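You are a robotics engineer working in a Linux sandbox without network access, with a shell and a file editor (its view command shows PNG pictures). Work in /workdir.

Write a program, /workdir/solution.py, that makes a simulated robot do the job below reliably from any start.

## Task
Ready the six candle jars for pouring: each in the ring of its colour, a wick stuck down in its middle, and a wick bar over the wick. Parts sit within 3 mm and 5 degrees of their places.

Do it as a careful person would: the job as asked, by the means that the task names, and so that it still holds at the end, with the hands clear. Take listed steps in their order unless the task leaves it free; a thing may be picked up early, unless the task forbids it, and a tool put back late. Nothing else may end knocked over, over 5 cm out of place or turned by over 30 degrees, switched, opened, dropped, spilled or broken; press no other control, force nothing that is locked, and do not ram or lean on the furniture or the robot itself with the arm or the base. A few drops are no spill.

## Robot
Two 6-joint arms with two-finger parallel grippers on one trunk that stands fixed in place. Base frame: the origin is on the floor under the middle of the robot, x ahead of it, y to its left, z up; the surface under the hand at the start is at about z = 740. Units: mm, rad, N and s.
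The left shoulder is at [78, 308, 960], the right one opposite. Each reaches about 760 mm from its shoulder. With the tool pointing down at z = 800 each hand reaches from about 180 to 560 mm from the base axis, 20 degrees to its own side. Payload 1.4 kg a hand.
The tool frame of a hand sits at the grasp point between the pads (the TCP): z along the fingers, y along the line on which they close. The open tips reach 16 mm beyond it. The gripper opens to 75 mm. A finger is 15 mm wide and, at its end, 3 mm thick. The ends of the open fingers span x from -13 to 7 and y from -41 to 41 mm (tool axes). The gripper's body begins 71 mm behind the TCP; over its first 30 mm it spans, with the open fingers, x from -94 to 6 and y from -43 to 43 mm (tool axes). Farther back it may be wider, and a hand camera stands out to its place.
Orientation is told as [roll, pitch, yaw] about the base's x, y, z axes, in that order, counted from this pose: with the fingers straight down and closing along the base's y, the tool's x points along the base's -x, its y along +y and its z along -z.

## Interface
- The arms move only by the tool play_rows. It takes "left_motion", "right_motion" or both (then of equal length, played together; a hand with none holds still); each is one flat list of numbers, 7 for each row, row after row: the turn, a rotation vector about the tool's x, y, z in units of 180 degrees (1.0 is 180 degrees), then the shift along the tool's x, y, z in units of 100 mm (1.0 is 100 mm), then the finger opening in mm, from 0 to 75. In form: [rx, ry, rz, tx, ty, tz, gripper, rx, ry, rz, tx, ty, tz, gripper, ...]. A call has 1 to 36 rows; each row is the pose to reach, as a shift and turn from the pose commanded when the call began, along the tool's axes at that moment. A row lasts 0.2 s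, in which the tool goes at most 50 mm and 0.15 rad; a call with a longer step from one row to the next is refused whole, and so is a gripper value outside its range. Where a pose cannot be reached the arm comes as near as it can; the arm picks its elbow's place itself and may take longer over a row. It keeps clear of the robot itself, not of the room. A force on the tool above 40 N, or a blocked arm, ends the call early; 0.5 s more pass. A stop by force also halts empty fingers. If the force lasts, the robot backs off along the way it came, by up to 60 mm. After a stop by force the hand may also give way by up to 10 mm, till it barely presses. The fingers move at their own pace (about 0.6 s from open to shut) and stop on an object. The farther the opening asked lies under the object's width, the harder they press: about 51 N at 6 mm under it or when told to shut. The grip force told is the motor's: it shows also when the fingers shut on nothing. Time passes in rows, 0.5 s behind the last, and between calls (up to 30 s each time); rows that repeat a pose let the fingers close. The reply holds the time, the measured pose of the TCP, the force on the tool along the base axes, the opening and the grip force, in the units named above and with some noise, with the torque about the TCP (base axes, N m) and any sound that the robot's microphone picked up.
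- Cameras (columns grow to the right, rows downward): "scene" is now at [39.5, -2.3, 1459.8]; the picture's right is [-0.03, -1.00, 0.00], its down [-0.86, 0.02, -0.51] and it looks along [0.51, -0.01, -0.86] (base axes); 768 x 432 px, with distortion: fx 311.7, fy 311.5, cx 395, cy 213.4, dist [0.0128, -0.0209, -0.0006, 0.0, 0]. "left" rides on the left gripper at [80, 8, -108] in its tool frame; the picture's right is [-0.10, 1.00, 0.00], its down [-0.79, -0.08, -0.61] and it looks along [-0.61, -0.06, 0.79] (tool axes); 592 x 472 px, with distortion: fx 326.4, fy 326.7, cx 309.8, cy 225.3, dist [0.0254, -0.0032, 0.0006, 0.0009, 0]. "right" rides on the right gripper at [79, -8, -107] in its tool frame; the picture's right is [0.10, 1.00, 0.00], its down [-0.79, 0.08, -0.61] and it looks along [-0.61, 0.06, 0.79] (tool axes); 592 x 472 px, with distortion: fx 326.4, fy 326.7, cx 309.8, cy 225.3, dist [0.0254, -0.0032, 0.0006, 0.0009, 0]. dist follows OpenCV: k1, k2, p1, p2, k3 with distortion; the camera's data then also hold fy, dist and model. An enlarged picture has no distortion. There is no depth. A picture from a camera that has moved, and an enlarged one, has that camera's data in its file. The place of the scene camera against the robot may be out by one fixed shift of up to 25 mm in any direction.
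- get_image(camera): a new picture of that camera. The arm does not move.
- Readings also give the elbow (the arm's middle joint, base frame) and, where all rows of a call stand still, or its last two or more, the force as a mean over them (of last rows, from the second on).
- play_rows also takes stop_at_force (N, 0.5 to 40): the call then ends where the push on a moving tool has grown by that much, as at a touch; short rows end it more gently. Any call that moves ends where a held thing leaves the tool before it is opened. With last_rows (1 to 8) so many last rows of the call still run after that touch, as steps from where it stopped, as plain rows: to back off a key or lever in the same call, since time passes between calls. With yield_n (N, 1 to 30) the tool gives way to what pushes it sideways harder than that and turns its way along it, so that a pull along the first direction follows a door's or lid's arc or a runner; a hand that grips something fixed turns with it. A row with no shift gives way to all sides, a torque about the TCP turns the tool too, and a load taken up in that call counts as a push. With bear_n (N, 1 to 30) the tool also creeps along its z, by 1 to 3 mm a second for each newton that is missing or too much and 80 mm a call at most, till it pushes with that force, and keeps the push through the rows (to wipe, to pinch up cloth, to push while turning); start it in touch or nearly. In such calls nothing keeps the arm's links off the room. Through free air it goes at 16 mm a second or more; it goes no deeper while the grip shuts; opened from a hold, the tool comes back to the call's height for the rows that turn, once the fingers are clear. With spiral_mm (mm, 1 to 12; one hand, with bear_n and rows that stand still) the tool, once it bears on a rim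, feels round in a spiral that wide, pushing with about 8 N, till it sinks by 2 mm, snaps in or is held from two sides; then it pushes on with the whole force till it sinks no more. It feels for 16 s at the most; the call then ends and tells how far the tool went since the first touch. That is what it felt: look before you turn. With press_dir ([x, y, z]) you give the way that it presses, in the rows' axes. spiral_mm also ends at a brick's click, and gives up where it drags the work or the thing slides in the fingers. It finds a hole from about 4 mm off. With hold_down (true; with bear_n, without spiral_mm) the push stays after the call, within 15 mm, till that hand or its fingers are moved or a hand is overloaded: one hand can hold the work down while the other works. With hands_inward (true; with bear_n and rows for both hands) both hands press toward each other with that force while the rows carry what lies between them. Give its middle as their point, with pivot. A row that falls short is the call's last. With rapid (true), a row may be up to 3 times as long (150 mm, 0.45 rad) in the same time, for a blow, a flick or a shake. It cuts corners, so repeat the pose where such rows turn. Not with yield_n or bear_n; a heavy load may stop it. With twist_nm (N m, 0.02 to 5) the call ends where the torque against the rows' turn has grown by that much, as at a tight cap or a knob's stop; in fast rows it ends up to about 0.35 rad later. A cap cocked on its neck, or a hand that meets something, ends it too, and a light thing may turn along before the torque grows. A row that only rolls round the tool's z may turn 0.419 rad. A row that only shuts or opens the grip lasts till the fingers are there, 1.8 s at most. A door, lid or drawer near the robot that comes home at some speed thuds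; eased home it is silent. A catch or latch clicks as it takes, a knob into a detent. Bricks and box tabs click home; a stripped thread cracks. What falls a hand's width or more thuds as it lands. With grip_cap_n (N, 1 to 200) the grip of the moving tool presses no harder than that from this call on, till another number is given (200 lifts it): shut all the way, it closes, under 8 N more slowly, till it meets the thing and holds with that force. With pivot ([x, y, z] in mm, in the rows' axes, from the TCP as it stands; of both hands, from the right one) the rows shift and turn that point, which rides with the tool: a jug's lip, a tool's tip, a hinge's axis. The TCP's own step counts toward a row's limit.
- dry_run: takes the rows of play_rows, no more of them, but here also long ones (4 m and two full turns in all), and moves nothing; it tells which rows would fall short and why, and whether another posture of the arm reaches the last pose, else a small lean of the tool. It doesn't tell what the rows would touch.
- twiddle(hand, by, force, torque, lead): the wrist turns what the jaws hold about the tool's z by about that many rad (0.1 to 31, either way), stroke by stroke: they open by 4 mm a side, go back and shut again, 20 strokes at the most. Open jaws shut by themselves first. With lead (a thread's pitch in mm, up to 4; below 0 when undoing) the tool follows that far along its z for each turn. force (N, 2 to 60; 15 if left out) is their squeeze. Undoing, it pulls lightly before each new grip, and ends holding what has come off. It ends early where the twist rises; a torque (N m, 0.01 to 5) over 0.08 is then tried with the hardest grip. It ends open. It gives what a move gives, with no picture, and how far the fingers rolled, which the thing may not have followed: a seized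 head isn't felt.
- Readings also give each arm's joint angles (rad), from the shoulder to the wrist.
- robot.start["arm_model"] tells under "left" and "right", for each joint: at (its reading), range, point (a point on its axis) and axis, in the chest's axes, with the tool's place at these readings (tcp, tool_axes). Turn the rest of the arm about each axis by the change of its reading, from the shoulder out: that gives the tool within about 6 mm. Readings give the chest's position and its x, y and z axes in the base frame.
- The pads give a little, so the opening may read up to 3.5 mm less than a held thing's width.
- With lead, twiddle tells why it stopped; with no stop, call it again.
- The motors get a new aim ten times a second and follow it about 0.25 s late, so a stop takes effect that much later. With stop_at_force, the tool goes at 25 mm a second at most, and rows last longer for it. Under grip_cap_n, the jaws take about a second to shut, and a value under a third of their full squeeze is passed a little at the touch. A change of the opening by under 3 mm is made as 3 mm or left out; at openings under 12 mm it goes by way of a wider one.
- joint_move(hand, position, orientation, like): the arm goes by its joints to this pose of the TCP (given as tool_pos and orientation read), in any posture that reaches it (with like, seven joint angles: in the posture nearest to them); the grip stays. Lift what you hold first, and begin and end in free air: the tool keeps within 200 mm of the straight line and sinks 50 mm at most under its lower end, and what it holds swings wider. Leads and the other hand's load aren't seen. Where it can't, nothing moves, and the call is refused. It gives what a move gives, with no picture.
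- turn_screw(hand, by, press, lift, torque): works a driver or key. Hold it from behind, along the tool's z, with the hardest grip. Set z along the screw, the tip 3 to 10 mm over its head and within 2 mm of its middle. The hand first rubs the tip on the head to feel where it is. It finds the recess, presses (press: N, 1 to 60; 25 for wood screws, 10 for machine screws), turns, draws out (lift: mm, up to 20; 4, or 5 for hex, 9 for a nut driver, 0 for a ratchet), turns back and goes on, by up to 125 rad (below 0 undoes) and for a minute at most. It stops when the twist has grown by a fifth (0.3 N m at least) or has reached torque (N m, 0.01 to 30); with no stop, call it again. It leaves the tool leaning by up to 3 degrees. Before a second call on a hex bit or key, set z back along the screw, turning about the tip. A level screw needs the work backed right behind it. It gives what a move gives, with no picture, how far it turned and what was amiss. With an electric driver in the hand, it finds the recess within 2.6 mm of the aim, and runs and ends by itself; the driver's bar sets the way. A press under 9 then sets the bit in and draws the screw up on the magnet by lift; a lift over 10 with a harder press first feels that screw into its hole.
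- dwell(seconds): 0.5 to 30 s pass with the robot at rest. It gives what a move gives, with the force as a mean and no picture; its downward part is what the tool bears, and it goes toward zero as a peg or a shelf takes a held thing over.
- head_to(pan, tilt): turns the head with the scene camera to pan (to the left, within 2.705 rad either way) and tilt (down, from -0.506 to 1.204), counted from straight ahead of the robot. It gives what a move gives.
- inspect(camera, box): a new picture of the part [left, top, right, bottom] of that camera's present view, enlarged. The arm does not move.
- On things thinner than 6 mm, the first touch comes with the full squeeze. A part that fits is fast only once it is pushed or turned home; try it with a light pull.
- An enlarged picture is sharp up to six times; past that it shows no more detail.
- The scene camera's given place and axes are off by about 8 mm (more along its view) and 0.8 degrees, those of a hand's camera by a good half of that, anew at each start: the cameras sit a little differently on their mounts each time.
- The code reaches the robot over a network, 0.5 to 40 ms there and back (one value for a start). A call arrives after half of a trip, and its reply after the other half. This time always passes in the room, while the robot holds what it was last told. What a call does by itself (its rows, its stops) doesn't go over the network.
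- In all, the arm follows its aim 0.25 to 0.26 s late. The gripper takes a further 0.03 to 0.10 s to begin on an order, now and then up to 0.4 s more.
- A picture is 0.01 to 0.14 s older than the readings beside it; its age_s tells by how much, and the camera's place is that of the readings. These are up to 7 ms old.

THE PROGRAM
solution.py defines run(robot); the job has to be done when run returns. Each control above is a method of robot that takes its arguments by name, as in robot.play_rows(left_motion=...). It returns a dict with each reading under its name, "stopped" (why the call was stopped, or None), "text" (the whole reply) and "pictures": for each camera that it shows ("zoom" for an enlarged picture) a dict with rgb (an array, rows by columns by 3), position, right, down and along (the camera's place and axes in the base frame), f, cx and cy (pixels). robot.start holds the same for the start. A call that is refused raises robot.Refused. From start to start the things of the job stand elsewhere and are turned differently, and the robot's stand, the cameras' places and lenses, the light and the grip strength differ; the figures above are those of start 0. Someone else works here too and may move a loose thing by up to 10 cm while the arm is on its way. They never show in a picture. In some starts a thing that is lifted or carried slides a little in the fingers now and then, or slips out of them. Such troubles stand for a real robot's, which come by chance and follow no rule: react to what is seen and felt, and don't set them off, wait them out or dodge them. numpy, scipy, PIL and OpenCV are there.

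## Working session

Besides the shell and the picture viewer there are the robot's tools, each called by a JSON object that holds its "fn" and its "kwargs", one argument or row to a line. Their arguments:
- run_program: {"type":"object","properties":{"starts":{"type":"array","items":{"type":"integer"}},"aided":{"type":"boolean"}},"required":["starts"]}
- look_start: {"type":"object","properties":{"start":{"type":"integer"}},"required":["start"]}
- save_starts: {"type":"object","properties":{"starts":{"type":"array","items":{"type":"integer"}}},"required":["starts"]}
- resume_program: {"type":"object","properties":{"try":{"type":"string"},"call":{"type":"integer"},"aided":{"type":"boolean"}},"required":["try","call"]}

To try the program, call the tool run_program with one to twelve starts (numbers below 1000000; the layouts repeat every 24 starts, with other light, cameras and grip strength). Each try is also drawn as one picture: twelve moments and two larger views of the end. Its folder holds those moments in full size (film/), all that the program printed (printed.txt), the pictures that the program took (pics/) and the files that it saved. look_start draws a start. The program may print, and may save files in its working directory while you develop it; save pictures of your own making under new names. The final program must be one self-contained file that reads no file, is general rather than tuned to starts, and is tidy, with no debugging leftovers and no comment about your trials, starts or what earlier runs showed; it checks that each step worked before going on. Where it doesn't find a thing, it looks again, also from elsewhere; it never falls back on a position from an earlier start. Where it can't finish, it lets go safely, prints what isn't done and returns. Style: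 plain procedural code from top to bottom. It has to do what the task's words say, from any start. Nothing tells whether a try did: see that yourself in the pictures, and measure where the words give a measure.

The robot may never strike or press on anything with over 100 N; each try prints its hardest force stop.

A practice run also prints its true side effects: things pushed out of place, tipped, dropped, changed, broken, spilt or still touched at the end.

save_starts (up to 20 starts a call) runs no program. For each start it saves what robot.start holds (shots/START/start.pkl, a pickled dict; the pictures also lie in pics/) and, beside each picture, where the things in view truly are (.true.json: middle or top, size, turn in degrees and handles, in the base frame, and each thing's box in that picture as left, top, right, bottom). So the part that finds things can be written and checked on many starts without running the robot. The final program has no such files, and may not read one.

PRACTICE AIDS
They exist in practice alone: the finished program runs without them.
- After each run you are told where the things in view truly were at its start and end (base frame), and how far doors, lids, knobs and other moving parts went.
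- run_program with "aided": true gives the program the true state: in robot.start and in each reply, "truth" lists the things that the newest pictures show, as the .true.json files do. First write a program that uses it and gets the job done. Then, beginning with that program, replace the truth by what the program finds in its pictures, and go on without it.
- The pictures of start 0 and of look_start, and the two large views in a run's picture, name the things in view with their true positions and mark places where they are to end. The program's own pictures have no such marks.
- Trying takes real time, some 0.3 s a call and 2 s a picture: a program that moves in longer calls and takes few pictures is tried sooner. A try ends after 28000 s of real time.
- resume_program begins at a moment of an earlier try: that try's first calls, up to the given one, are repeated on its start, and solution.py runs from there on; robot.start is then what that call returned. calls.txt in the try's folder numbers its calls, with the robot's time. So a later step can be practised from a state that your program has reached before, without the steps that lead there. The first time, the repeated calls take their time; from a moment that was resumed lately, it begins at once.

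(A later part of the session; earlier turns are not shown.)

```bash
cd /workdir && cat src/d_arm.py
```

```text
# ---------------------------------------------------------------- the arms
# An arm's calibration holds, in this order: shift and turn of its base, five joint offsets,
# four joints' sag for each N m, shift and turn of its camera.

USUAL_CALIBRATION = np.r_[np.zeros(4), -0.8 * DEG, np.zeros(6), 0.4e-3, 1.0e-3, 6e-3, 23e-3, np.zeros(6)]
CALIBRATION_SCATTER = np.r_[25, 25, 8, 0.5 * DEG, 0.7 * DEG, [1.2 * DEG] * 3, [3 * DEG] * 3,
                            0.4e-3, 0.7e-3, 4e-3, 10e-3, 4, 4, 8, [0.35 * DEG] * 3]
YAW_PLAY = 0.15 * DEG
FRICTION = np.array([4, 14, 9, 6, 7, 6]) * 1e-3  # how far a sliding joint trails its command
JITTER = np.array([3, 4, 5, 3.5, 2.3, 2.5]) * 1e-3  # how far from its mark a joint comes to rest
USUAL_BIAS = np.array([0, 1, -4, 1, 0, 0]) * 1e-3  # command less reading at which a joint bears no friction
STIFFNESS = np.array([80, 80, 80, 10, 10, 10.0])  # N m / rad
OPEN = 75.0
TCP = np.zeros(3)


class Trouble(Exception):
    """A step did not work out; the scene has to be looked at anew."""


def make_arm(robot, hand):
    arm = SimpleNamespace(robot=robot, hand=hand, calibration=USUAL_CALIBRATION.copy(), sightings=[], slack=0.0,
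                          aside=0.0, q=None, command=None, grip=OPEN, bias=None, hold=None, load=0.0)
    take_readings(arm, robot.start)
    return arm


def take_readings(arm, reply):
    """The joint angles are told coarsely; the finely told place of the tool sharpens them."""
    a, side = reply[arm.hand + "_joint angles"], SIDE[arm.hand]
    q = np.array([-side * a[0], a[1], a[3] - np.pi / 2, a[4] - np.pi / 2, side * (a[5] - np.pi / 2), side * a[6]])
    T, origins, axes = chain(arm.hand, q)
    q += np.linalg.pinv(np.cross(axes, T[:3, 3] - origins).T) @ (reply[arm.hand + "_tool_pos"] - T[:3, 3])
    if arm.q is not None:
        arm.slack = np.clip(arm.slack + q[0] - arm.q[0], -YAW_PLAY, YAW_PLAY)
    arm.q, arm.width, arm.force = q, reply[arm.hand + "_width"], np.array(reply[arm.hand + "_wrist_force"])


def joint_errors(hand, q, calibration, slack):
    return np.r_[-slack, calibration[6:11]] + np.r_[0, calibration[11:15], 0] * gravity_torque(hand, q)


def base_error(hand, calibration):
    return nudged(pose(shoulder(hand)), calibration[:6]) @ pose(-shoulder(hand))


def true_pose(hand, q, calibration, slack):
    return base_error(hand, calibration) @ forward(hand, q + joint_errors(hand, q, calibration, slack))


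def tool_pose(arm, q=None):
    """Where the tool truly is at these readings, or now."""
    return true_pose(arm.hand, arm.q if q is None else q, arm.calibration, arm.slack)


def joints_for(arm, T):
    """The readings at which the tool truly is at T."""
    q = inverse(arm.hand, inv(base_error(arm.hand, arm.calibration)) @ T)
    return q - joint_errors(arm.hand, q, arm.calibration, arm.slack) if q[2] > STRAIGHT else np.r_[q[:2], -np.pi, q[3:]]


def nearest_joints(arm, T):
    """The readings for T or, if that lies too far out, for the first pose in reach on the way to the shoulder."""
    q = joints_for(arm, T)
    while q[2] < Q_MIN[2] + 0.08:
        T = shifted(T, 2 * unit(shoulder(arm.hand) - T[:3, 3]))
        q = joints_for(arm, T)
    return q


def lead_for(arm, q, point, force):
    """How far the soft joints must be commanded ahead for a point of the tool to push upward with a force."""
    T, origins, axes = chain(arm.hand, q)
    return force * np.cross(axes, apply(T, point) - origins)[:, 2] / 1000 / STIFFNESS


def synchronise(arm):
    """Rows count from the last command; this makes that command known by going to where the arm is."""
    arm.command, arm.bias = np.clip(arm.q, Q_MIN + [0, 0, 0.1, 0, 0, 0], Q_MAX), USUAL_BIAS.copy()
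    T = forward(arm.hand, arm.command)
    angles = Rotation.from_matrix(T[:3, :3] @ DOWN).as_euler("xyz")
    try:
        take_readings(arm, arm.robot.joint_move(hand=arm.hand, position=T[:3, 3].tolist(), orientation=angles.tolist()))
    except arm.robot.Refused as refusal:
        print("The %s arm stays as it is: %s" % (arm.hand, refusal))


def play(arm, commands):
    """Plays joint commands, one for each row."""
    commands = np.clip(commands, Q_MIN - 0.02, Q_MAX + 0.02)
    for first in range(0, len(commands), 36):
        start, part, rows = inv(forward(arm.hand, arm.command)), commands[first:first + 36], []
        for q in part:
            T = start @ forward(arm.hand, q)
            rows += [*(rotvec(T[:3, :3]) / np.pi), *(T[:3, 3] / 100), arm.grip]
        try:
            reply = arm.robot.play_rows(**{arm.hand + "_motion": [float(v) for v in rows]})
        except arm.robot.Refused as refusal:
            raise Trouble("a move was refused: %s" % refusal)
        arm.command = part[-1]
        take_readings(arm, reply)
        LOG.append(("play", arm.hand, reply["time_s"], arm.command.copy(), arm.q.copy(), arm.force, arm.width, reply["stopped"], {k:v for k,v in reply.items() if k in ("text","truth")}))  # DEV
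        if reply["stopped"] or "out of reach" in reply["text"]:
            synchronise(arm)
            if reply["stopped"] or np.abs(commands[-1] - arm.q).max() > 0.08:
                raise Trouble(reply["stopped"] or "the %s arm fell short" % arm.hand)


def eased(hand, path, pace):
    """Rows along a joint path that start and end softly; pace is the share of the top speed.

    A nearly straight elbow is moved slowly, or else the arm is not where it is read to be for a while.
    """
    path = np.array(path)
    fine = np.vstack([np.linspace(a, b, 6, endpoint=False) for a, b in zip(path, path[1:])] + [path[-1:]])
    poses = [forward(hand, q) for q in fine]
    steps = np.array([step_to(a, b) for a, b in zip(poses, poses[1:])])
    cost = np.maximum(np.linalg.norm(steps[:, :3], axis=1) / 46, np.linalg.norm(steps[:, 3:], axis=1) / 0.138)
    cost = np.maximum(cost, pace * np.abs(np.diff(12 / np.maximum(elbow_bend(fine), 0.15))))
    along = np.r_[0, np.cumsum(cost + 1e-9)]
    count = int(np.ceil(along[-1] / pace + min(2, 3 * along[-1])))
    speed = np.minimum(1, np.minimum(np.arange(count) + 1, count - np.arange(count)) / 3)
    marks = np.cumsum(speed) / speed.sum() * along[-1]
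    return list(np.array([np.interp(marks, along, fine[:, j]) for j in range(6)]).T)


def follow(arm, legs, pace=1.0, free=True):
    """Moves along joint paths. Moving joints are led by their friction, the others are left at ease."""
    rows, command, last, way = [], arm.command, arm.q, np.zeros(6)
    for leg in legs:
        path = [command]
        for q in leg:
            moves = np.abs(q - last) > 1.5e-3
            way, last = np.where(moves, np.sign(q - last), way), np.where(moves, q, last)
            command = q + arm.bias + way * FRICTION + lead_for(arm, q, TCP, arm.load)
            path.append(command)
        rows += eased(arm.hand, path, pace)
    play(arm, rows)
    if free:
        arm.bias += np.abs(way) * np.clip(0.35 * (last - arm.q), -4e-3, 4e-3)


def straight(arm, A, B):
    """Joint path along the straight line between two tool poses."""
    step = step_to(A, B)
    count = int(max(np.linalg.norm(step[:3]) / 15, np.linalg.norm(step[3:]) / 0.15)) + 1
    return [nearest_joints(arm, nudged(A, step * (k + 1) / count)) for k in range(count)]


def set_grip(arm, width):
    arm.grip = float(width)
    play(arm, [arm.command] * 2)


def point_rates(arm, point):
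    """How a point that rides with the tool moves for each joint's turn, one column a joint."""
    T, origins, axes = chain(arm.hand, arm.q + joint_errors(arm.hand, arm.q, arm.calibration, arm.slack))
    return base_error(arm.hand, arm.calibration)[:3, :3] @ np.cross(axes, apply(T, point) - origins).T


def aim(arm, point, goal, tolerance, level=np.inf, tries=8):
    """Sets the wrist so that a point will meet its goal when the arm sinks by its shoulder alone.

    The line on which the fingers close is made level to within the given angle. The joints stick and
    slip, so as few as need be are moved, and each try ends a little off by chance; the first good one is kept.
    """
    joints, arc, bias = (3, 4) if level == np.inf else (3, 4, 5), point_rates(arm, point)[:, 1], arm.bias.copy()
    gauge = np.c_[np.eye(2), -arc[:2] / arc[2]] / tolerance
    for attempt in range(tries + 1):
        tool, moves = tool_pose(arm), point_rates(arm, point)
        error = np.r_[gauge @ (goal - apply(tool, point)), -tool[2, 1] / level]
        if np.abs(error).max() < 1 + 0.06 * attempt or attempt == tries:
            arm.bias = bias
            return np.abs(error).max()
        rates = np.vstack([gauge @ moves, (point_rates(arm, point + [0, 1, 0]) - moves)[2] / level])
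        options = []
        for used in (list(some) for count in (1, 2, 3) for some in combinations(joints, count)):
            change = np.linalg.solve(rates[:, used].T @ rates[:, used] + 200 * np.eye(len(used)), rates[:, used].T @ error)
            miss = np.sum((rates[:, used] @ change - error) ** 2) + np.sum((rates[:, used] * JITTER[used]) ** 2) / 2
            options.append((miss + 200 * change @ change, used, change))
        _, used, change = min(options, key=lambda option: option[0])
        q = arm.q.copy()
        q[used] += np.sign(change) * np.clip(np.abs(change), 3e-3, 0.08)
        follow(arm, [[q]], 0.4)


def sink(arm, point, z, free=False):
    """Lowers a point to a height by the shoulder alone, the steadiest way that the arm can move."""
    q = arm.q.copy()
    q[1] += (z - apply(tool_pose(arm), point)[2]) / point_rates(arm, point)[2, 1]
    if q[1] > arm.q[1] + 2e-3:
        follow(arm, [[q]], 0.2, free)


def glide(arm, point, goal, free=False):
    """A short straight move of a point, by shoulder and wrist."""
    q, joints = arm.q.copy(), [1, 3, 4]
    q[joints] += np.linalg.solve(point_rates(arm, point)[:, joints], goal - apply(tool_pose(arm), point))
    follow(arm, [[q]], 0.2, free)


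def bear_down(arm, point, force):
    """Pushes straight down through a point that rests on something; the joints are to stay where they are."""
    lead = lead_for(arm, arm.q, point, -force)
    pushing = arm.q + arm.bias + lead + np.tanh(lead / FRICTION) * FRICTION * [0, 1, 1, 1, 0, 0]
    play(arm, list(np.linspace(arm.command, pushing, 7)[1:]) + [pushing] * 3)


def parked(arm):
    """The posture in which an arm is clear of the table and out of the scene camera's view."""
    return np.array([0.25 * SIDE[arm.hand], -0.38, 0.0, -0.15, 0, 0])


def camera_pose(arm, sighting, calibration):
    mount = sighting.mount @ nudged(pose(), calibration[15:])
    return true_pose(arm.hand, sighting.q, calibration, sighting.slack) @ mount


def look(arm):
    """A view from the hand's camera, taken once the arm has settled, with the hand itself masked."""
    take_readings(arm, arm.robot.dwell(seconds=0.5))
    reply = arm.robot.get_image(camera=arm.hand)
    picture = reply["pictures"][arm.hand]
    view = make_view(picture)
    view.sighting = SimpleNamespace(q=arm.q, slack=arm.slack, mount=inv(forward(arm.hand, arm.q)) @ view.given)
    view.camera, view.tool = camera_pose(arm, view.sighting, arm.calibration), tool_pose(arm)
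    view.masked = cover(view, [apply(view.tool, piece) for piece in hand_pieces(arm.hand, arm.width)[:3]])
    log_view(view, ("look", arm.hand, pack(picture), vars(view.sighting).copy(), view.camera, view.tool, arm.width, reply.get('truth')))  # DEV
    return view


def calibrate(arm, board):
    """Fits the arm's calibration to all its sightings of the board, and gives each one's misfit."""
    def residuals(x):
        calibration = USUAL_CALIBRATION + x * CALIBRATION_SCATTER
        seen = [s.weight @ step_to(board, camera_pose(arm, s, calibration) @ s.board) for s in arm.sightings]
        return np.concatenate(seen + [x])

    result = least_squares(residuals, (arm.calibration - USUAL_CALIBRATION) / CALIBRATION_SCATTER, max_nfev=6)
    arm.calibration = USUAL_CALIBRATION + result.x * CALIBRATION_SCATTER
    return np.sqrt(np.mean(result.fun[:6 * len(arm.sightings)].reshape(-1, 6) ** 2, axis=1))


def swivel(view, T, shift, turn):
    """The leeway of a thing in a view whose camera may be shifted and turned."""
    spread = leeway(shift, turn)
    spread[:3, 3:] = np.cross(spread[3:, 3:].T, T[:3, 3] - view.camera[:3, 3]).T
    return spread


def board_viewpoints(arm, board, count, seed):
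    """Joint angles, as unlike each other as can be, from which the hand's camera sees the board."""
    rng, found = np.random.default_rng(seed), []
    for _ in range(1500):
        target = apply(board, rng.uniform(-1, 1, 3) * [25, 60, 0])
        yaw = heading(target - shoulder(arm.hand)) + rng.uniform(-85, 85) * DEG
        R = tool_axes(yaw, rng.uniform(0, 50) * DEG, rng.uniform(-12, 12) * DEG)
        T = pose(target - R @ ([80, 0, -107] + rng.uniform(220, 340) * unit(np.array([-0.3, 0, 1]))), R)
        q = joints_for(arm, T)
        if within_limits(q, 0.12) and elbow_bend(q) > 42 * DEG and 900 < T[2, 3] and T[0, 3] < 600:
            found.append(q)
    found = np.array(found)
    scaled = (found - found.mean(0)) / found.std(0)
    chosen = [np.argmin((scaled ** 2).sum(1))]
    while len(chosen) < count:
        chosen.append(np.argmax(np.linalg.norm(scaled[:, None] - scaled[chosen], axis=2).min(1)))
    return sorted(found[chosen], key=lambda q: q[5])


def sight_board(arm, board):
    """Adds what the hand's camera sees of the board to the arm's calibration."""
    view = look(arm)
    seen = fit(view, "board", board, swivel(view, board, 8.0, (3 if len(arm.sightings) < 2 else 1.5) * DEG))
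    if seen.count > 130 and seen.support > 0.75:
        scatter = np.linalg.inv(seen.information) + np.diag([0.3] * 3 + [0.05 * DEG] * 3) ** 2
        view.sighting.board = inv(view.camera) @ seen.pose
        view.sighting.weight = np.linalg.inv(np.linalg.cholesky(scatter))
        arm.sightings.append(view.sighting)
        calibrate(arm, board)


def calibrate_arm(arm, board):
    """Views the board from many sides, till enough of the sightings agree with each other."""
    for seed in (1, 2, 3):
        for q in board_viewpoints(arm, board, 10, seed):
            follow(arm, [[q]])
            sight_board(arm, board)
        follow(arm, [[parked(arm)]])
        while arm.sightings and calibrate(arm, board).max() > 2.0:
            del arm.sightings[calibrate(arm, board).argmax()]
        note("calibrated", None, arm.hand, calibrate(arm, board))  # DEV
        if len(arm.sightings) >= 7:
            return
    raise Trouble("the %s hand's camera does not make out the board" % arm.hand)
```

```bash
cd /workdir && cat src/g_hands.py
```

```text
# ---------------------------------------------------------------- picking up and setting down
# While a part is held, arm.hold is its pose in the tool's axes. The pads centre what they hold, so
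# held parts show by how much the fingers lie beside where the calibration has them: arm.aside.

WEIGHT = {"jar": 1.0, "wick": 0.0, "bar": 0.1}
GRIP_RANGE = {"jar": (51.0, 61.0), "wick": (0.8, 6.0), "bar": (12.5, 20.0)}
PRESS, PRESS_TRIES, DRIFT_ALLOWED, PLUNGE_ALLOWED = 8.0, 5, 0.4, 9.0
MISFIT_ACCEPTED = {"jar": 0.9, "wick": 0.65, "bar": 0.65}


def travel(scene, arm, goal, load=None):
    """Takes the hand, with the thing that it holds, to a posture in free air."""
    points = apply(arm.hold, part_skin(load.kind)) if load else np.zeros((0, 3))
    follow(arm, [[q] for q in route(arm, goal, obstacles(scene, load), points)])


def park(scene, arm):
    if np.abs(arm.q - parked(arm)).max() > 0.1:
        travel(scene, arm, parked(arm))
        synchronise(arm)


def slide(arm, tool, pace=0.5, free=True):
    follow(arm, [straight(arm, tool_pose(arm), tool)], pace, free)


def rise(arm, height):
    slide(arm, shifted(tool_pose(arm), height * EZ), free=False)


def held_pose(arm):
    return tool_pose(arm) @ arm.hold


def holds(arm, kind):
    return GRIP_RANGE[kind][0] < arm.width < GRIP_RANGE[kind][1]


def check_grip(arm, kind):
    if not holds(arm, kind):
        raise Trouble("the fingers do not hold the %s" % kind)


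def hover_over(scene, stance):
    """Takes the open hand to a stance's height above it, and gives the view from there."""
    stance.arm.grip = stance.opening
    travel(scene, stance.arm, nearest_joints(stance.arm, shifted(stance.tool, stance.lift * EZ)))
    return look(stance.arm)


def see_again(scene, view, thing):
    """Where a view from the hand shows a thing that is about to be taken."""
    if thing.ring is not None:
        seen = see_seated(scene, view, thing.kind, thing.ring, thing.pose)
        if seen is None:
            thing.good = None
            raise Trouble("the %s is not seen at its ring" % thing.kind)
        return seen
    seen = recognise(scene, view, thing.kind, thing.pose, 0.12, 0.7)
    note("pick", view, thing.kind, thing.pose, seen and seen.pose, seen and seen.support)  # DEV
    if seen is None:
        scene.misses.append(thing.pose)
        raise Trouble("the %s is not where it was" % thing.kind)
    return seen.pose


def reach_for(scene, thing, stance):
    """Brings the open fingers round a thing, and moves the stance to where the thing is found."""
    arm, kind = stance.arm, thing.kind
    seen = see_again(scene, hover_over(scene, stance), thing)
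    change, thing.pose = upright(seen) @ inv(upright(thing.pose)), seen
    stance.tool, stance.part = change @ stance.tool, change @ stance.part
    slide(arm, shifted(stance.tool, 7 * EZ))
    aim(arm, TCP, stance.tool[:3, 3], 1.0)
    sink(arm, TCP, stance.tool[2, 3])
    miss = tool_pose(arm)[:3, 3] - stance.tool[:3, 3]
    note("reached", None, miss)  # DEV
    if miss[2] > 3:
        sink(arm, TCP, stance.tool[2, 3])
    if tool_pose(arm)[2, 3] > stance.tool[2, 3] + 5:
        raise Trouble("the fingers do not get down to the %s" % kind)


def take(scene, thing, stance):
    """Grips a thing. The pads centre it and turn it their way, but leave its swing between them as it is."""
    arm = stance.arm
    reach_for(scene, thing, stance)
    set_grip(arm, 0)
    check_grip(arm, thing.kind)
    planned = inv(stance.tool) @ stance.part
    arm.hold = nudged(planned, step_to(planned, inv(tool_pose(arm)) @ stance.part) * [1, 0, 1, 0, 1, 0])
    note("grip", None, thing.kind, arm.hold[:3, 3], arm.width)  # DEV
    arm.load = WEIGHT[thing.kind]
    for other in stack(scene, thing.ring) if thing.ring is not None else ():
        other.stuck = False
    thing.ring = thing.good = None


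def turn_bar(scene, thing, stance):
    """Turns a lying bar: open fingers close on it and open again, shut ones push its end round."""
    arm = stance.arm
    reach_for(scene, thing, stance)
    thing.pose = stance.part
    if stance.opening:
        set_grip(arm, 0)
        note("pinch", None, stance.arm.width)  # DEV
        let_go(arm, arm.width + 15, stance.lift)
    else:
        slide(arm, shifted(stance.tool, stance.stroke), 0.2)
        note("swung", None, tool_pose(arm)[:3, 3] - stance.tool[:3, 3] - stance.stroke)  # DEV
        rise(arm, stance.lift)


def let_go(arm, opening, lift):
    set_grip(arm, min(opening, OPEN))
    arm.hold, arm.load = None, 0.0
    rise(arm, lift)


def see_load(arm, kind, inside=None):
    """Takes a picture and corrects the hold by it; the part may have slid and swung between the pads.

    A bar may be seen end-on and a wick may be hidden inside a jar; then the grip alone shows that they are held.
    """
    check_grip(arm, kind)
    view = look(arm)
    T, hidden = view.tool @ arm.hold, inside and jar_wall(view, inside.pose)
    swing = np.r_[np.cross(view.tool[:3, 1], view.tool[:3, :3] @ arm.hold[:3, 3]), view.tool[:3, 1]]
    fits = []
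    for slip, sway in ((0.2, 0.2),) if inside else ((2.5, 1.5), (6.0, 6.0)):
        spread = np.c_[leeway((slip, 1.2, slip), (0.7 * DEG, 0, 0.7 * DEG), view.tool[:3, :3]), swing * sway * DEG]
        fits.append(fit(view, kind, T, spread, hidden))
        note("held", view, kind, T, fits[-1].pose, fits[-1].support, fits[-1].count)  # DEV
    seen = fits[-1] if fits[-1].support > fits[0].support + 0.07 else fits[0]
    if seen.support > 0.45:
        arm.hold = inv(view.tool) @ seen.pose
        if kind != "bar":
            arm.aside += 0.4 * (apply(arm.hold, GRIP_HEIGHT[kind] * EZ)[1] - arm.aside)
    elif kind != "bar" and not inside:
        raise Trouble("the %s is not seen in the hand" % kind)
    view.masked |= cover(view, [apply(view.tool @ arm.hold, piece) for piece in PIECES[kind]])
    return view


def goal_for(scene, view, kind, ring):
    goal = see_goal(scene, view, kind, ring)
    if goal is None:
        raise Trouble("the jar is not seen in its ring")
    return goal[:3, 3]


def bring(arm, stance, place, pace=0.5):
    """Takes the held part straight to a place, turned as planned."""
    slide(arm, pose(place, stance.part[:3, :3]) @ inv(arm.hold), pace)


def carry_over(scene, thing, stance, aside=0.0):
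    part = shifted(stance.part, stance.lift * EZ + aside)
    travel(scene, stance.arm, nearest_joints(stance.arm, part @ inv(stance.arm.hold)), thing)


def lower(arm, goal, depth, tolerance):
    """Lowers the held part's foot through goal and on by depth, and gives how far above goal it ends."""
    foot = arm.hold[:3, 3]
    miss = aim(arm, foot, goal, tolerance)
    note("aimed", None, miss, held_pose(arm)[:3, 3] - goal)  # DEV
    sink(arm, foot, goal[2] - depth)
    note("sunk", None, held_pose(arm)[:3, 3] - goal, lean(held_pose(arm)) / DEG)  # DEV
    return held_pose(arm)[2, 3] - goal[2]


def set_down(scene, thing, stance):
    """Sets the held thing down on the table or the card."""
    arm = stance.arm
    carry_over(scene, thing, stance)
    bring(arm, stance, stance.part[:3, 3] + 8 * EZ)
    lower(arm, stance.part[:3, 3], 1.5, 2.0)
    thing.pose = stance.part
    let_go(arm, RELEASE_OPENING[thing.kind], stance.lift)


def place_jar(scene, stance, ring, aside):
    arm = stance.arm
    goal = goal_for(scene, see_load(arm, "jar"), "jar", ring)
    for _ in range(3):
        bring(arm, stance, goal + (POCKET_DEPTH + 8) * EZ)
        goal = goal_for(scene, see_load(arm, "jar"), "jar", ring) + aside
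        lower(arm, goal + (POCKET_DEPTH - 2) * EZ, 2.0, 0.6)
        glide(arm, arm.hold[:3, 3], goal - 1.5 * EZ)
        note("down", None, held_pose(arm)[:3, 3] - goal, lean(held_pose(arm)) / DEG)  # DEV
        if held_pose(arm)[2, 3] < goal[2] + POCKET_DEPTH / 2:
            return
    raise Trouble("the jar does not go into its ring")


def place_wick(scene, stance, ring):
    arm = stance.arm
    goal = goal_for(scene, see_load(arm, "wick"), "wick", ring)
    bring(arm, stance, goal + 8 * EZ)
    goal = goal_for(scene, see_load(arm, "wick", seated(scene, "jar", ring)), "wick", ring)
    lower(arm, goal, 1.0, 0.5)
    for _ in range(3):
        if np.linalg.norm(held_pose(arm)[:2, 3] - goal[:2]) > 1.0:
            glide(arm, arm.hold[:3, 3], goal + 6 * EZ)
            lower(arm, goal, 1.0, 0.5)
    return (held_pose(arm)[:3, 3] - goal) * [1, 1, 0]


def slot_offset(stance):
    """How far the middle of the slot lies beside that of the underside, for a bar that is held rolled."""
    return BAR_HEIGHT / 2 * (stance.part[:3, 2] * [1, 1, 0])


def see_wick(scene, view, ring):
    """Corrects a seated wick's place by a view from the hand, and gives what was measured."""
    seen, wick = measure(scene, view, "wick", ring), seated(scene, "wick", ring)
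    if seen is None:
        wick.good = None
        raise Trouble("the wick is not seen in its jar")
    wick.pose = seen.pose
    return seen


def thread_bar(scene, stance, ring):
    """Brings the bar's slot down over the wick's tip."""
    arm, slot = stance.arm, slot_offset(stance)
    wick = see_wick(scene, see_load(arm, "bar"), ring)
    seated(scene, "wick", ring).stuck = False
    tip = apply(wick.shown, WICK_HEIGHT * EZ)
    goal = apply(wick.goal, (SEAT_HEIGHT["bar"] - SEAT_HEIGHT["wick"]) * EZ)
    bring(arm, stance, tip - slot + 7 * EZ)
    lower(arm, tip - slot / 2, 5.0, 0.7)
    bring(arm, stance, goal - slot + 10 * EZ, 0.25)
    if held_pose(arm)[2, 3] > goal[2] + 20:
        raise Trouble("the bar does not go over the wick")


def land_bar(scene, stance, ring):
    """Sets the threaded bar on the jar's rim; held rolled, it touches with its lower edge first."""
    goal = goal_for(scene, see_load(stance.arm, "bar"), "bar", ring)
    touch = BAR_HALF[1] * np.sin(lean(stance.part))
    lower(stance.arm, goal - slot_offset(stance) + (touch + 2.5) * EZ, 2.5, 0.6)


def check_seat(scene, view, thing):
    """Settles by a view from the hand whether a part sits well, sits amiss, or is not at its seat at all."""
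    seen = measure(scene, view, thing.kind, thing.ring) or measure(scene, view, thing.kind, thing.ring, STRAY_LEEWAY)
    thing.looks += 1
    if seen is None:
        if thing.looks >= MOST_LOOKS:
            scene.misses.append(thing.pose)
            lost = KINDS[KINDS.index(thing.kind):]
            scene.things = [other for other in scene.things if other.ring != thing.ring or other.kind not in lost]
        raise Trouble("the %s is not seen at its place" % thing.kind)
    note("CHECK", None, thing.kind, thing.ring, seen.misfit, lean(seen.pose) / DEG)  # DEV
    tries = scene.tries[thing.kind, thing.ring]
    caught = thing.kind == "jar" and lean(seen.pose) > CAUGHT and tries < 4 and len(stack(scene, thing.ring)) == 1
    accepted = np.clip(MISFIT_ACCEPTED[thing.kind] + 0.1 * (tries - 1), 0.65, 0.9)
    thing.pose, thing.good = seen.pose, seen.misfit < accepted and not caught


def place(scene, thing, stance, ring, threaded):
    """Seats the held thing and looks whether it sits well. A bar may be on its wick already."""
    arm, kind, off = stance.arm, thing.kind, 0.0
    if threaded:
        bring(arm, stance, held_pose(arm)[:3, 3] + 9 * EZ, 0.25)
    elif kind == "bar":
        carry_over(scene, thing, stance, -20 * np.sign(stance.part[0, 1]) * stance.part[:3, 1])
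        thread_bar(scene, stance, ring)
    else:
        carry_over(scene, thing, stance)
    if kind == "jar":
        place_jar(scene, stance, ring, np.clip(20 * thing.pose[:3, 2], -0.8, 0.8) * [1, 1, 0])
    elif kind == "wick":
        off = place_wick(scene, stance, ring)
    else:
        land_bar(scene, stance, ring)
    thing.pose = shifted(seat(scene, kind, ring), goal_shift(scene, kind, ring) + off)
    thing.ring, thing.good, thing.looks = ring, None, 0
    scene.tries[kind, ring] += 1
    let_go(arm, stance.opening, stance.lift)
    check_seat(scene, look(arm), thing)


def pinch_place(scene, arm, ring):
    """Where the fingertips are against a jar, by the hand's camera."""
    view = look(arm)
    jar = see_seated(scene, view, "jar", ring, seated(scene, "jar", ring).pose, STEADY_LEEWAY)
    if jar is None:
        raise Trouble("the jar is not seen in its ring")
    return apply(inv(jar), apply(view.tool, PINCH))


def press_once(scene, wick, stance):
    """Pinches a standing wick's end and presses it down; tells whether it was pressed hard and straight enough.

    The glue lets go if the wick is tilted by half a degree, so the fingers open while they still bear on it.
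    """
    arm, pinch_point = stance.arm, PINCH + [0, stance.arm.aside, 0]
    slide(arm, shifted(stance.tool, 6 * EZ))
    seen = see_wick(scene, look(arm), wick.ring)
    goal = apply((seen.shown + seen.goal) / 2, PINCH_HEIGHT * EZ)
    miss = aim(arm, pinch_point, goal, 0.45, 0.2 * DEG)
    sink(arm, pinch_point, goal[2])
    play(arm, [arm.q + arm.bias] * 2)
    start = pinch_place(scene, arm, wick.ring)
    q0 = arm.q.copy()  # DEV
    set_grip(arm, 0)
    check_grip(arm, "wick")
    q1, f0, roll, off = arm.q.copy(), arm.force[2], tool_pose(arm)[2, 1] / DEG, apply(tool_pose(arm), pinch_point) - goal  # DEV
    bear_down(arm, PINCH - PINCH_HEIGHT * tool_pose(arm)[2, :3], PRESS)
    drift, felt = pinch_place(scene, arm, wick.ring) - start, arm.force[2]
    held, q2 = apply(tool_pose(arm), PINCH), arm.q.copy()  # DEV
    arm.grip = stance.opening
    play(arm, np.linspace(arm.command, arm.q + arm.bias, 3)[1:])
    plunge = goal[2] - apply(tool_pose(arm), PINCH)[2]
    note("PRESSED", None, wick.ring, PRESS, f0, felt, drift @ upright(seated(scene, "jar", wick.ring).pose)[:3, :3].T @ rz(heading(-stance.tool[:3, 0])), roll, miss, off, apply(tool_pose(arm), PINCH) - held, np.arccos(-stance.tool[2, 2]) / DEG, elbow_bend(q0) / DEG, (q1 - q0) * 1e3, (q2 - q1) * 1e3, plunge)  # DEV
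    on_bar = plunge > PLUNGE_ALLOWED and seated(scene, "bar", wick.ring)
    return felt > 0.6 * PRESS and np.linalg.norm(drift[:2]) < DRIFT_ALLOWED and not on_bar


def press_wick(scene, wick):
    """Sticks a seated wick down, and looks whether it and its bar still sit well."""
    stance = press_stance(scene, wick)
    scene.tries["press", wick.ring] += 1
    if stance is None:
        raise Trouble("no hand can press the wick of ring %d" % (wick.ring + 1))
    arm = stance.arm
    for other in scene.arms:
        if other is not arm:
            park(scene, other)
    scene.setbacks.append(stance.tool)
    arm.grip = stance.opening
    travel(scene, arm, nearest_joints(arm, shifted(stance.tool, stance.lift * EZ)))
    try:
        wick.stuck = any(press_once(scene, wick, stance) for _ in range(PRESS_TRIES))
    finally:
        if arm.grip < stance.opening:
            set_grip(arm, stance.opening)
        slide(arm, shifted(stance.tool, stance.lift * EZ))
    if wick.stuck:
        scene.setbacks.pop()
        scene.tries["press", wick.ring] = 0
    view = look(arm)
    for thing in stack(scene, wick.ring)[1:]:
        thing.looks, thing.good = 0, None
        check_seat(scene, view, thing)
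```

```bash
cd /workdir && cat src/c_vision.py src/h_job.py
```

```text
# ---------------------------------------------------------------- pictures and edge fitting

def make_view(picture):
    """A picture with its camera, and its edges as double-angle vectors of at most unit length."""
    axes = Rotation.from_matrix(np.array([picture[k] for k in ("right", "down", "along")], float).T).as_matrix()
    rgb = cv2.GaussianBlur(np.asarray(picture["rgb"], np.float32), (0, 0), 0.7)
    gx, gy = (cv2.Scharr(rgb, -1, dx, 1 - dx) / 32 for dx in (1, 0))
    edges = np.dstack([(gx * gx - gy * gy).sum(2), 2 * (gx * gy).sum(2)])
    power = np.hypot(edges[..., 0], edges[..., 1])
    noise = 6 * np.median(power) + 4
    edges /= (cv2.dilate(power, np.ones((3, 3))) + noise)[..., None]
    return SimpleNamespace(
        given=pose(picture["position"], axes), camera=pose(picture["position"], axes), rgb=rgb, edges=edges,
        noise=np.sqrt(noise), masked=np.zeros(power.shape, np.uint8), dist=picture.get("dist"),
        focal=np.array([picture["f"], picture.get("fy") or picture["f"]]), middle=np.array([picture["cx"], picture["cy"]]))


def project(view, points):
    v = (points - view.camera[:3, 3]) @ view.camera[:3, :3]
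    n = v[..., :2] / np.maximum(v[..., 2:], 5.0)
    if view.dist is not None:
        k1, k2, p1, p2 = view.dist[:4]
        x, y = np.clip(n[..., 0], -1.5, 1.5), np.clip(n[..., 1], -1.5, 1.5)
        r2 = x * x + y * y
        n = n * (1 + k1 * r2 + k2 * r2 * r2)[..., None] + np.stack(
            [2 * p1 * x * y + p2 * (r2 + 2 * x * x), p1 * (r2 + 2 * y * y) + 2 * p2 * x * y], -1)
    return n * view.focal + view.middle


def sample(image, pixels):
    """The image at an array of pixel positions; zero outside it."""
    grid = np.asarray(pixels, np.float32)
    values = cv2.remap(image, grid.reshape(-1, grid.shape[-2], 2), None, cv2.INTER_LINEAR)
    return values.reshape(grid.shape[:-1] + image.shape[2:])


def cover(view, pieces, margin=3):
    """Mask of the picture's pixels that these convex pieces cover."""
    mask = np.zeros(view.masked.shape, np.uint8)
    for corners in pieces:
        if ((corners - view.camera[:3, 3]) @ view.camera[:3, 2]).min() > 10:
            hull = cv2.convexHull(np.clip(project(view, corners), -4000, 4000).astype(np.int32))
            cv2.fillConvexPoly(mask, hull, 1)
    return cv2.dilate(mask, np.ones((2 * margin + 1,) * 2, np.uint8))


def visible_outline(view, kind, T, hidden):
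    """The outline in the shape's own axes, without what is off the picture or hidden."""
    points, tangents = outline(kind, apply(inv(T), view.camera[:3, 3]))
    if len(points) == 0:
        return points, tangents
    free = cv2.copyMakeBorder(1 - hidden[4:-4, 4:-4], 4, 4, 4, 4, cv2.BORDER_CONSTANT).astype(np.float32)
    seen = sample(free, project(view, apply(T, points))) > 0.5
    return points[seen], tangents[seen]


def image_outline(view, points, tangents):
    """Pixels and unit normals of an outline."""
    pixels = project(view, points)
    along = unit(project(view, points + 0.3 * tangents) - pixels)
    return pixels, along[..., ::-1] * [1, -1]


def shift_rates(view, points, normals, T, spread):
    """How many pixels each edge point moves across its edge for each column of spread."""
    pixels = project(view, points)
    moves = spread[:3].T[:, None] + np.cross(spread[3:].T[:, None], points - T[:3, 3])
    return (((project(view, points + 1e-3 * moves) - pixels) * normals).sum(-1) * 1e3).T


def search(view, kind, T, spread, hidden):
    """Coarse to fine, the w for which the outline at nudged(T, spread @ w) lies best on edges."""
    rng, size = np.random.default_rng(0), spread.shape[1]
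    local, local_tangents = visible_outline(view, kind, T, np.zeros_like(hidden))
    if len(local) < 12:
        return np.zeros(size)
    keep = rng.permutation(len(local))[:140]
    arms, tangents = local[keep] @ T[:3, :3].T, local_tangents[keep] @ T[:3, :3].T
    rates = shift_rates(view, arms + T[:3, 3], image_outline(view, arms + T[:3, 3], tangents)[1], T, spread)
    metric = rates.T @ rates / len(rates)
    reach = np.sqrt(np.clip(np.linalg.eigvalsh(metric), 0, None))
    blur = 1.0
    while np.prod(np.maximum(1, 2.5 * reach / blur)) > 1500:
        blur *= 1.3
    edges = view.edges * (1 - hidden[..., None])
    w = np.vstack([np.zeros(size), rng.uniform(-2.2, 2.2, (1500, size))])
    while True:
        steps = w @ spread.T
        turns = Rotation.from_rotvec(steps[:, 3:]).as_matrix().transpose(0, 2, 1)
        pixels, n = image_outline(view, arms @ turns + (T[:3, 3] + steps[:, :3])[:, None], tangents @ turns)
        found = sample(cv2.GaussianBlur(edges, (0, 0), blur) * max(1.0, blur / 1.2), pixels)
        score = (found[..., 0] * (n[..., 0] ** 2 - n[..., 1] ** 2) + found[..., 1] * 2 * n[..., 0] * n[..., 1]).mean(1)
        w = w[np.argsort(0.004 * (w * w).sum(1) - score)[:25]]
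        if blur < 0.8:
            return w[0]
        jitter = np.linalg.cholesky(np.linalg.inv(4 * np.eye(size) + metric / blur ** 2))
        w = np.vstack([w, np.repeat(w, 24, axis=0) + rng.normal(0, 0.8, (600, size)) @ jitter.T])
        blur *= 0.65


def edge_offsets(view, pixels, normals, reach):
    """How far along each normal the nearest clear edge lies, in pixels; NaN where there is none."""
    s = np.arange(-reach - 1, reach + 1.01, 0.25)
    line = pixels[:, None] + normals[:, None] * s[:, None]
    colours = sample(view.rgb, line)
    slope = np.linalg.norm(colours[:, 4:] - colours[:, :-4], axis=2)
    s, found = s[2:-2], sample(view.edges, line)[:, 2:-2]
    double = np.c_[normals[:, 0] ** 2 - normals[:, 1] ** 2, 2 * normals[:, 0] * normals[:, 1]]
    aligned = (found * double[:, None]).sum(2) > 0.3
    peak = aligned[:, 2:-2] & (slope[:, 2:-2] >= np.max([slope[:, k:k + len(s) - 4] for k in range(5)], axis=0))
    merit = np.where(peak, np.sqrt(slope[:, 2:-2]) / (1 + (s[2:-2] / reach) ** 2), 0)
    best, rows = merit.argmax(1) + 2, np.arange(len(pixels))
    weight = np.clip(slope - 0.7 * slope[rows, best][:, None], 0, None) * (np.abs(s - s[best][:, None]) < 1.1) + 1e-9
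    return np.where(merit.max(1) > 0, (weight * s).sum(1) / weight.sum(1), np.nan)


def fit(view, kind, T, spread, hidden=None):
    """Fits a shape to the picture's edges, near T.

    The columns of spread are the steps by which it may be off. The result has the pose, the number
    of edge points in view, the share of them that lie on an edge, and the fit's information matrix.
    """
    hidden = view.masked if hidden is None else view.masked | hidden
    w = search(view, kind, T, spread, hidden)
    near = np.clip(0.65 * view.focal[0] / np.linalg.norm((T - view.camera)[:3, 3]), 1.0, 1.6)
    for reach in (3.0, 2.0, 1.5, 1.5, 1.5):
        at = nudged(T, spread @ w)
        local, tangents = visible_outline(view, kind, at, hidden)
        if len(local) < 12:
            return SimpleNamespace(pose=T, count=0, support=0.0, information=np.zeros((6, 6)))
        points = apply(at, local)
        pixels, normals = image_outline(view, points, tangents @ at[:3, :3].T)
        offsets = np.nan_to_num(edge_offsets(view, pixels, normals, reach), nan=99.0)
        weight = (offsets < 9) / (1 + (offsets / (0.4 * reach)) ** 2)
        rates = shift_rates(view, points, normals, at, np.eye(6))
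        information = rates.T @ (rates * weight[:, None])
        pull = spread.T @ rates.T @ (weight * offsets) - w
        w = w + np.linalg.solve(spread.T @ information @ spread + np.eye(len(w)), pull)
    return SimpleNamespace(pose=nudged(T, spread @ w), count=len(local), support=np.mean(np.abs(offsets) < near),
                           information=information)


def leeway(shift, turn=0.0, axes=np.eye(3)):
    """A spread for fit: how far a pose may be off along and about three axes."""
    sizes = np.r_[np.broadcast_to(shift, 3), np.broadcast_to(turn, 3)]
    return (np.kron(np.eye(2), axes) * sizes)[:, sizes > 0]


def scan(view, kind, turns, places):
    """How well a shape's outline lies on the picture's edges, for each of many turns (down) and places (across)."""
    edges, scores = cv2.GaussianBlur(view.edges, (0, 0), 1.2), np.zeros((len(turns), len(places)))
    size = 0.3 * (view.camera[2, 3] - TABLE)
    tiles = np.floor(places[:, 0] / size) * 1000 + np.floor(places[:, 1] / size)
    for tile in np.unique(tiles):
        part = places[tiles == tile]
        for k, R in enumerate(turns):
            T = pose(part.mean(0), R)
            local, tangents = outline(kind, apply(inv(T), view.camera[:3, 3]))
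            skip = max(1, len(local) // 50)
            arms = local[::skip] @ R.T
            n = image_outline(view, arms + T[:3, 3], tangents[::skip] @ R.T)[1]
            double = np.c_[n[:, 0] ** 2 - n[:, 1] ** 2, 2 * n[:, 0] * n[:, 1]].ravel() / len(n)
            found = sample(edges, project(view, part[:, None] + arms))
            scores[k, tiles == tile] = found.reshape(len(part), -1) @ double
    return scores


def grid(low, high, spacing, z):
    x, y = np.meshgrid(np.arange(low[0], high[0], spacing), np.arange(low[1], high[1], spacing))
    return np.c_[x.ravel(), y.ravel(), np.full(x.size, z)]


# ---------------------------------------------------------------- the job

PATIENCE = 14  # rounds that may pass without one more part sitting well
MOST_SEARCHES = 3
MOST_PRESSES = 3


def set_up(scene):
    """Gets the arms out of the way, finds the board, and calibrates both arms against it."""
    for arm in scene.arms:
        synchronise(arm)
        follow(arm, [[parked(arm)]])
    find_board(scene)
    scene.poster = find_poster(scene)
    for arm in scene.arms:
        calibrate_arm(arm, scene.board)


def report(trouble):
    print("Setback: %s." % trouble)
    note("SETBACK", None, str(trouble))  # DEV


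def back_off(scene, move):
    """After a setback: sets down what the hand still holds, or else just clears away."""
    arm, thing = move.pick.arm, move.thing
    try:
        if arm.hold is not None and holds(arm, thing.kind):
            rise(arm, max(5.0, BOARD_TOP + WICK_HEIGHT + 8 - held_pose(arm)[2, 3]))
            spot = cheapest(there.get(move.pick.hold) for there in ways_to_leave(scene, thing))
            set_down(scene, thing, spot or move.pick)
            return
    except Trouble as trouble:
        report(trouble)
    let_go(arm, arm.width + 14, 45.0)


def make_move(scene, move):
    note("MOVE", None, move.thing.kind, move.thing.pose, move.ring, move.pick.arm.hand, move.cost, move.pick.tool, move.place and move.place.tool)  # DEV
    thing, stance = move.thing, move.pick
    threaded = thing.kind == "bar" and thing.ring is not None and thing.ring == move.ring
    try:
        if move.place is None:
            scene.setbacks.append(stance.tool)
            turn_bar(scene, thing, stance)
            return
        take(scene, thing, stance)
        if not threaded:
            rise(stance.arm, stance.lift)
            check_grip(stance.arm, thing.kind)
        stance = move.place
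        if move.ring is None:
            set_down(scene, thing, stance)
        else:
            place(scene, thing, stance, move.ring, threaded)
    except Trouble as trouble:
        report(trouble)
        scene.setbacks.append(stance.tool)
        scene.tries["setback", thing.kind] += 1
        back_off(scene, move)


def look_at_seat(scene, thing):
    """Checks a seated part that is in doubt with a hand's camera, each time from another side."""
    top = stack(scene, thing.ring)[-1]
    stance = cheapest(all_stances(scene, top.kind, top.pose, "place", top).values())
    note("DOUBT", None, thing.kind, thing.ring)  # DEV
    if stance is None:
        thing.good = False
        return
    scene.setbacks.append(stance.tool)
    check_seat(scene, hover_over(scene, stance), thing)


def hand_views(scene, arm):
    """Views of the table from a hand."""
    for yaw, reach in ((35, 250), (35, 430), (0, 430), (0, 250), (-40, 250), (-40, 430)):
        R = rz(SIDE[arm.hand] * yaw * DEG)
        tool = pose(shoulder(arm.hand) + R @ [reach, 0, -50], R @ tool_axes(0, 5 * DEG))
        if stance_cost(arm, tool, 0, [arm.grip], obstacles(scene)) < np.inf:
            travel(scene, arm, joints_for(arm, tool))
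            yield look(arm)


def search_for(scene, kind):
    """Looks for missing parts from elsewhere: in other parts of the scene camera's view, then with the hands."""
    scene.tries["search", kind] += 1
    scene.misses += [thing.pose for thing in of_kind(scene, kind)
                     if thing.ring is None and not misses_at(scene, thing.pose) and not ways_to_take(scene, thing)]
    for x, y in product((300, 720), (520, 0, -520)):
        if is_short(scene, kind):
            view = zoom_on_table(scene, x, y, (220, 280))
            note("SEARCH", view, kind)  # DEV
            add_confirmed(scene, finds(scene, [(view, candidates(scene, view, kind))], kind))
    for arm in scene.arms:
        for view in hand_views(scene, arm) if is_short(scene, kind) else ():
            note("SEARCH", view, kind)  # DEV
            add_loose(scene, finds(scene, [(view, candidates(scene, view, kind))], kind))
            if not is_short(scene, kind):
                break
        park(scene, arm)


def choose_move(scene, kind):
    """The next move toward seating the parts of this kind; where there is none, missing parts are searched for."""
    while open_rings(scene, kind):
        move = (preparing_move(scene) if kind == "jar" else None) or next_move(scene, kind)
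        if move or scene.tries["search", kind] >= MOST_SEARCHES:
            return move
        search_for(scene, kind)
    return None


def wicks_to_press(scene, kind):
    """The wicks to stick down once the parts of this kind are in. Threading a bar may undo that, so it is done anew."""
    return [parts[1] for parts in (stack(scene, ring) for ring in range(len(RINGS)))
            if len(parts) > 1 and parts[-1].kind == kind and parts[1].good and not parts[1].stuck
            and scene.tries["press", parts[1].ring] < MOST_PRESSES]


def one_round(scene):
    """Looks the table over and does the next thing; tells whether there was anything to do."""
    for arm in scene.arms:
        park(scene, arm)
    survey(scene)
    note("SURVEY", None, [sum(t.ring is None for t in of_kind(scene, k)) for k in KINDS], "%.0f s" % time.process_time())  # DEV
    LOG.append(("things", pickle.dumps([scene.things, scene.board, scene.cards, scene.poster, [a.calibration for a in scene.arms]])))  # DEV
    doubtful = [thing for ring in range(len(RINGS)) for thing in stack(scene, ring) if thing.good is None]
    if doubtful:
        look_at_seat(scene, doubtful[0])
        return True
    for kind in KINDS:
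        move = choose_move(scene, kind)
        if move:
            make_move(scene, move)
            return True
        wicks = wicks_to_press(scene, kind)
        for wick in wicks:
            press_wick(scene, wick)
        if wicks:
            return True
    return False


def run(robot):
    scene = SimpleNamespace(robot=robot, arms=[make_arm(robot, hand) for hand in SIDE], things=[], cards=[],
                            setbacks=[], misses=[], tries=Counter())
    SCENES.append(scene)  # DEV
    try:
        set_up(scene)
    except Trouble as trouble:
        print("Nothing is done: %s." % trouble)
        return
    progress = [0]
    while len(progress) - np.argmax(progress) <= PATIENCE:
        try:
            if not one_round(scene):
                break
        except Trouble as trouble:
            report(trouble)
        progress.append(sum(bool(thing.good) for thing in scene.things))
    for kind in KINDS:
        for ring in range(len(RINGS)):
            if not is_done(scene, kind, ring):
                print("Not done: the %s of ring %d." % (kind, ring + 1))
            elif kind == "wick" and not seated(scene, kind, ring).stuck:
                print("Not done: the wick of ring %d may not be stuck down." % (ring + 1))
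```

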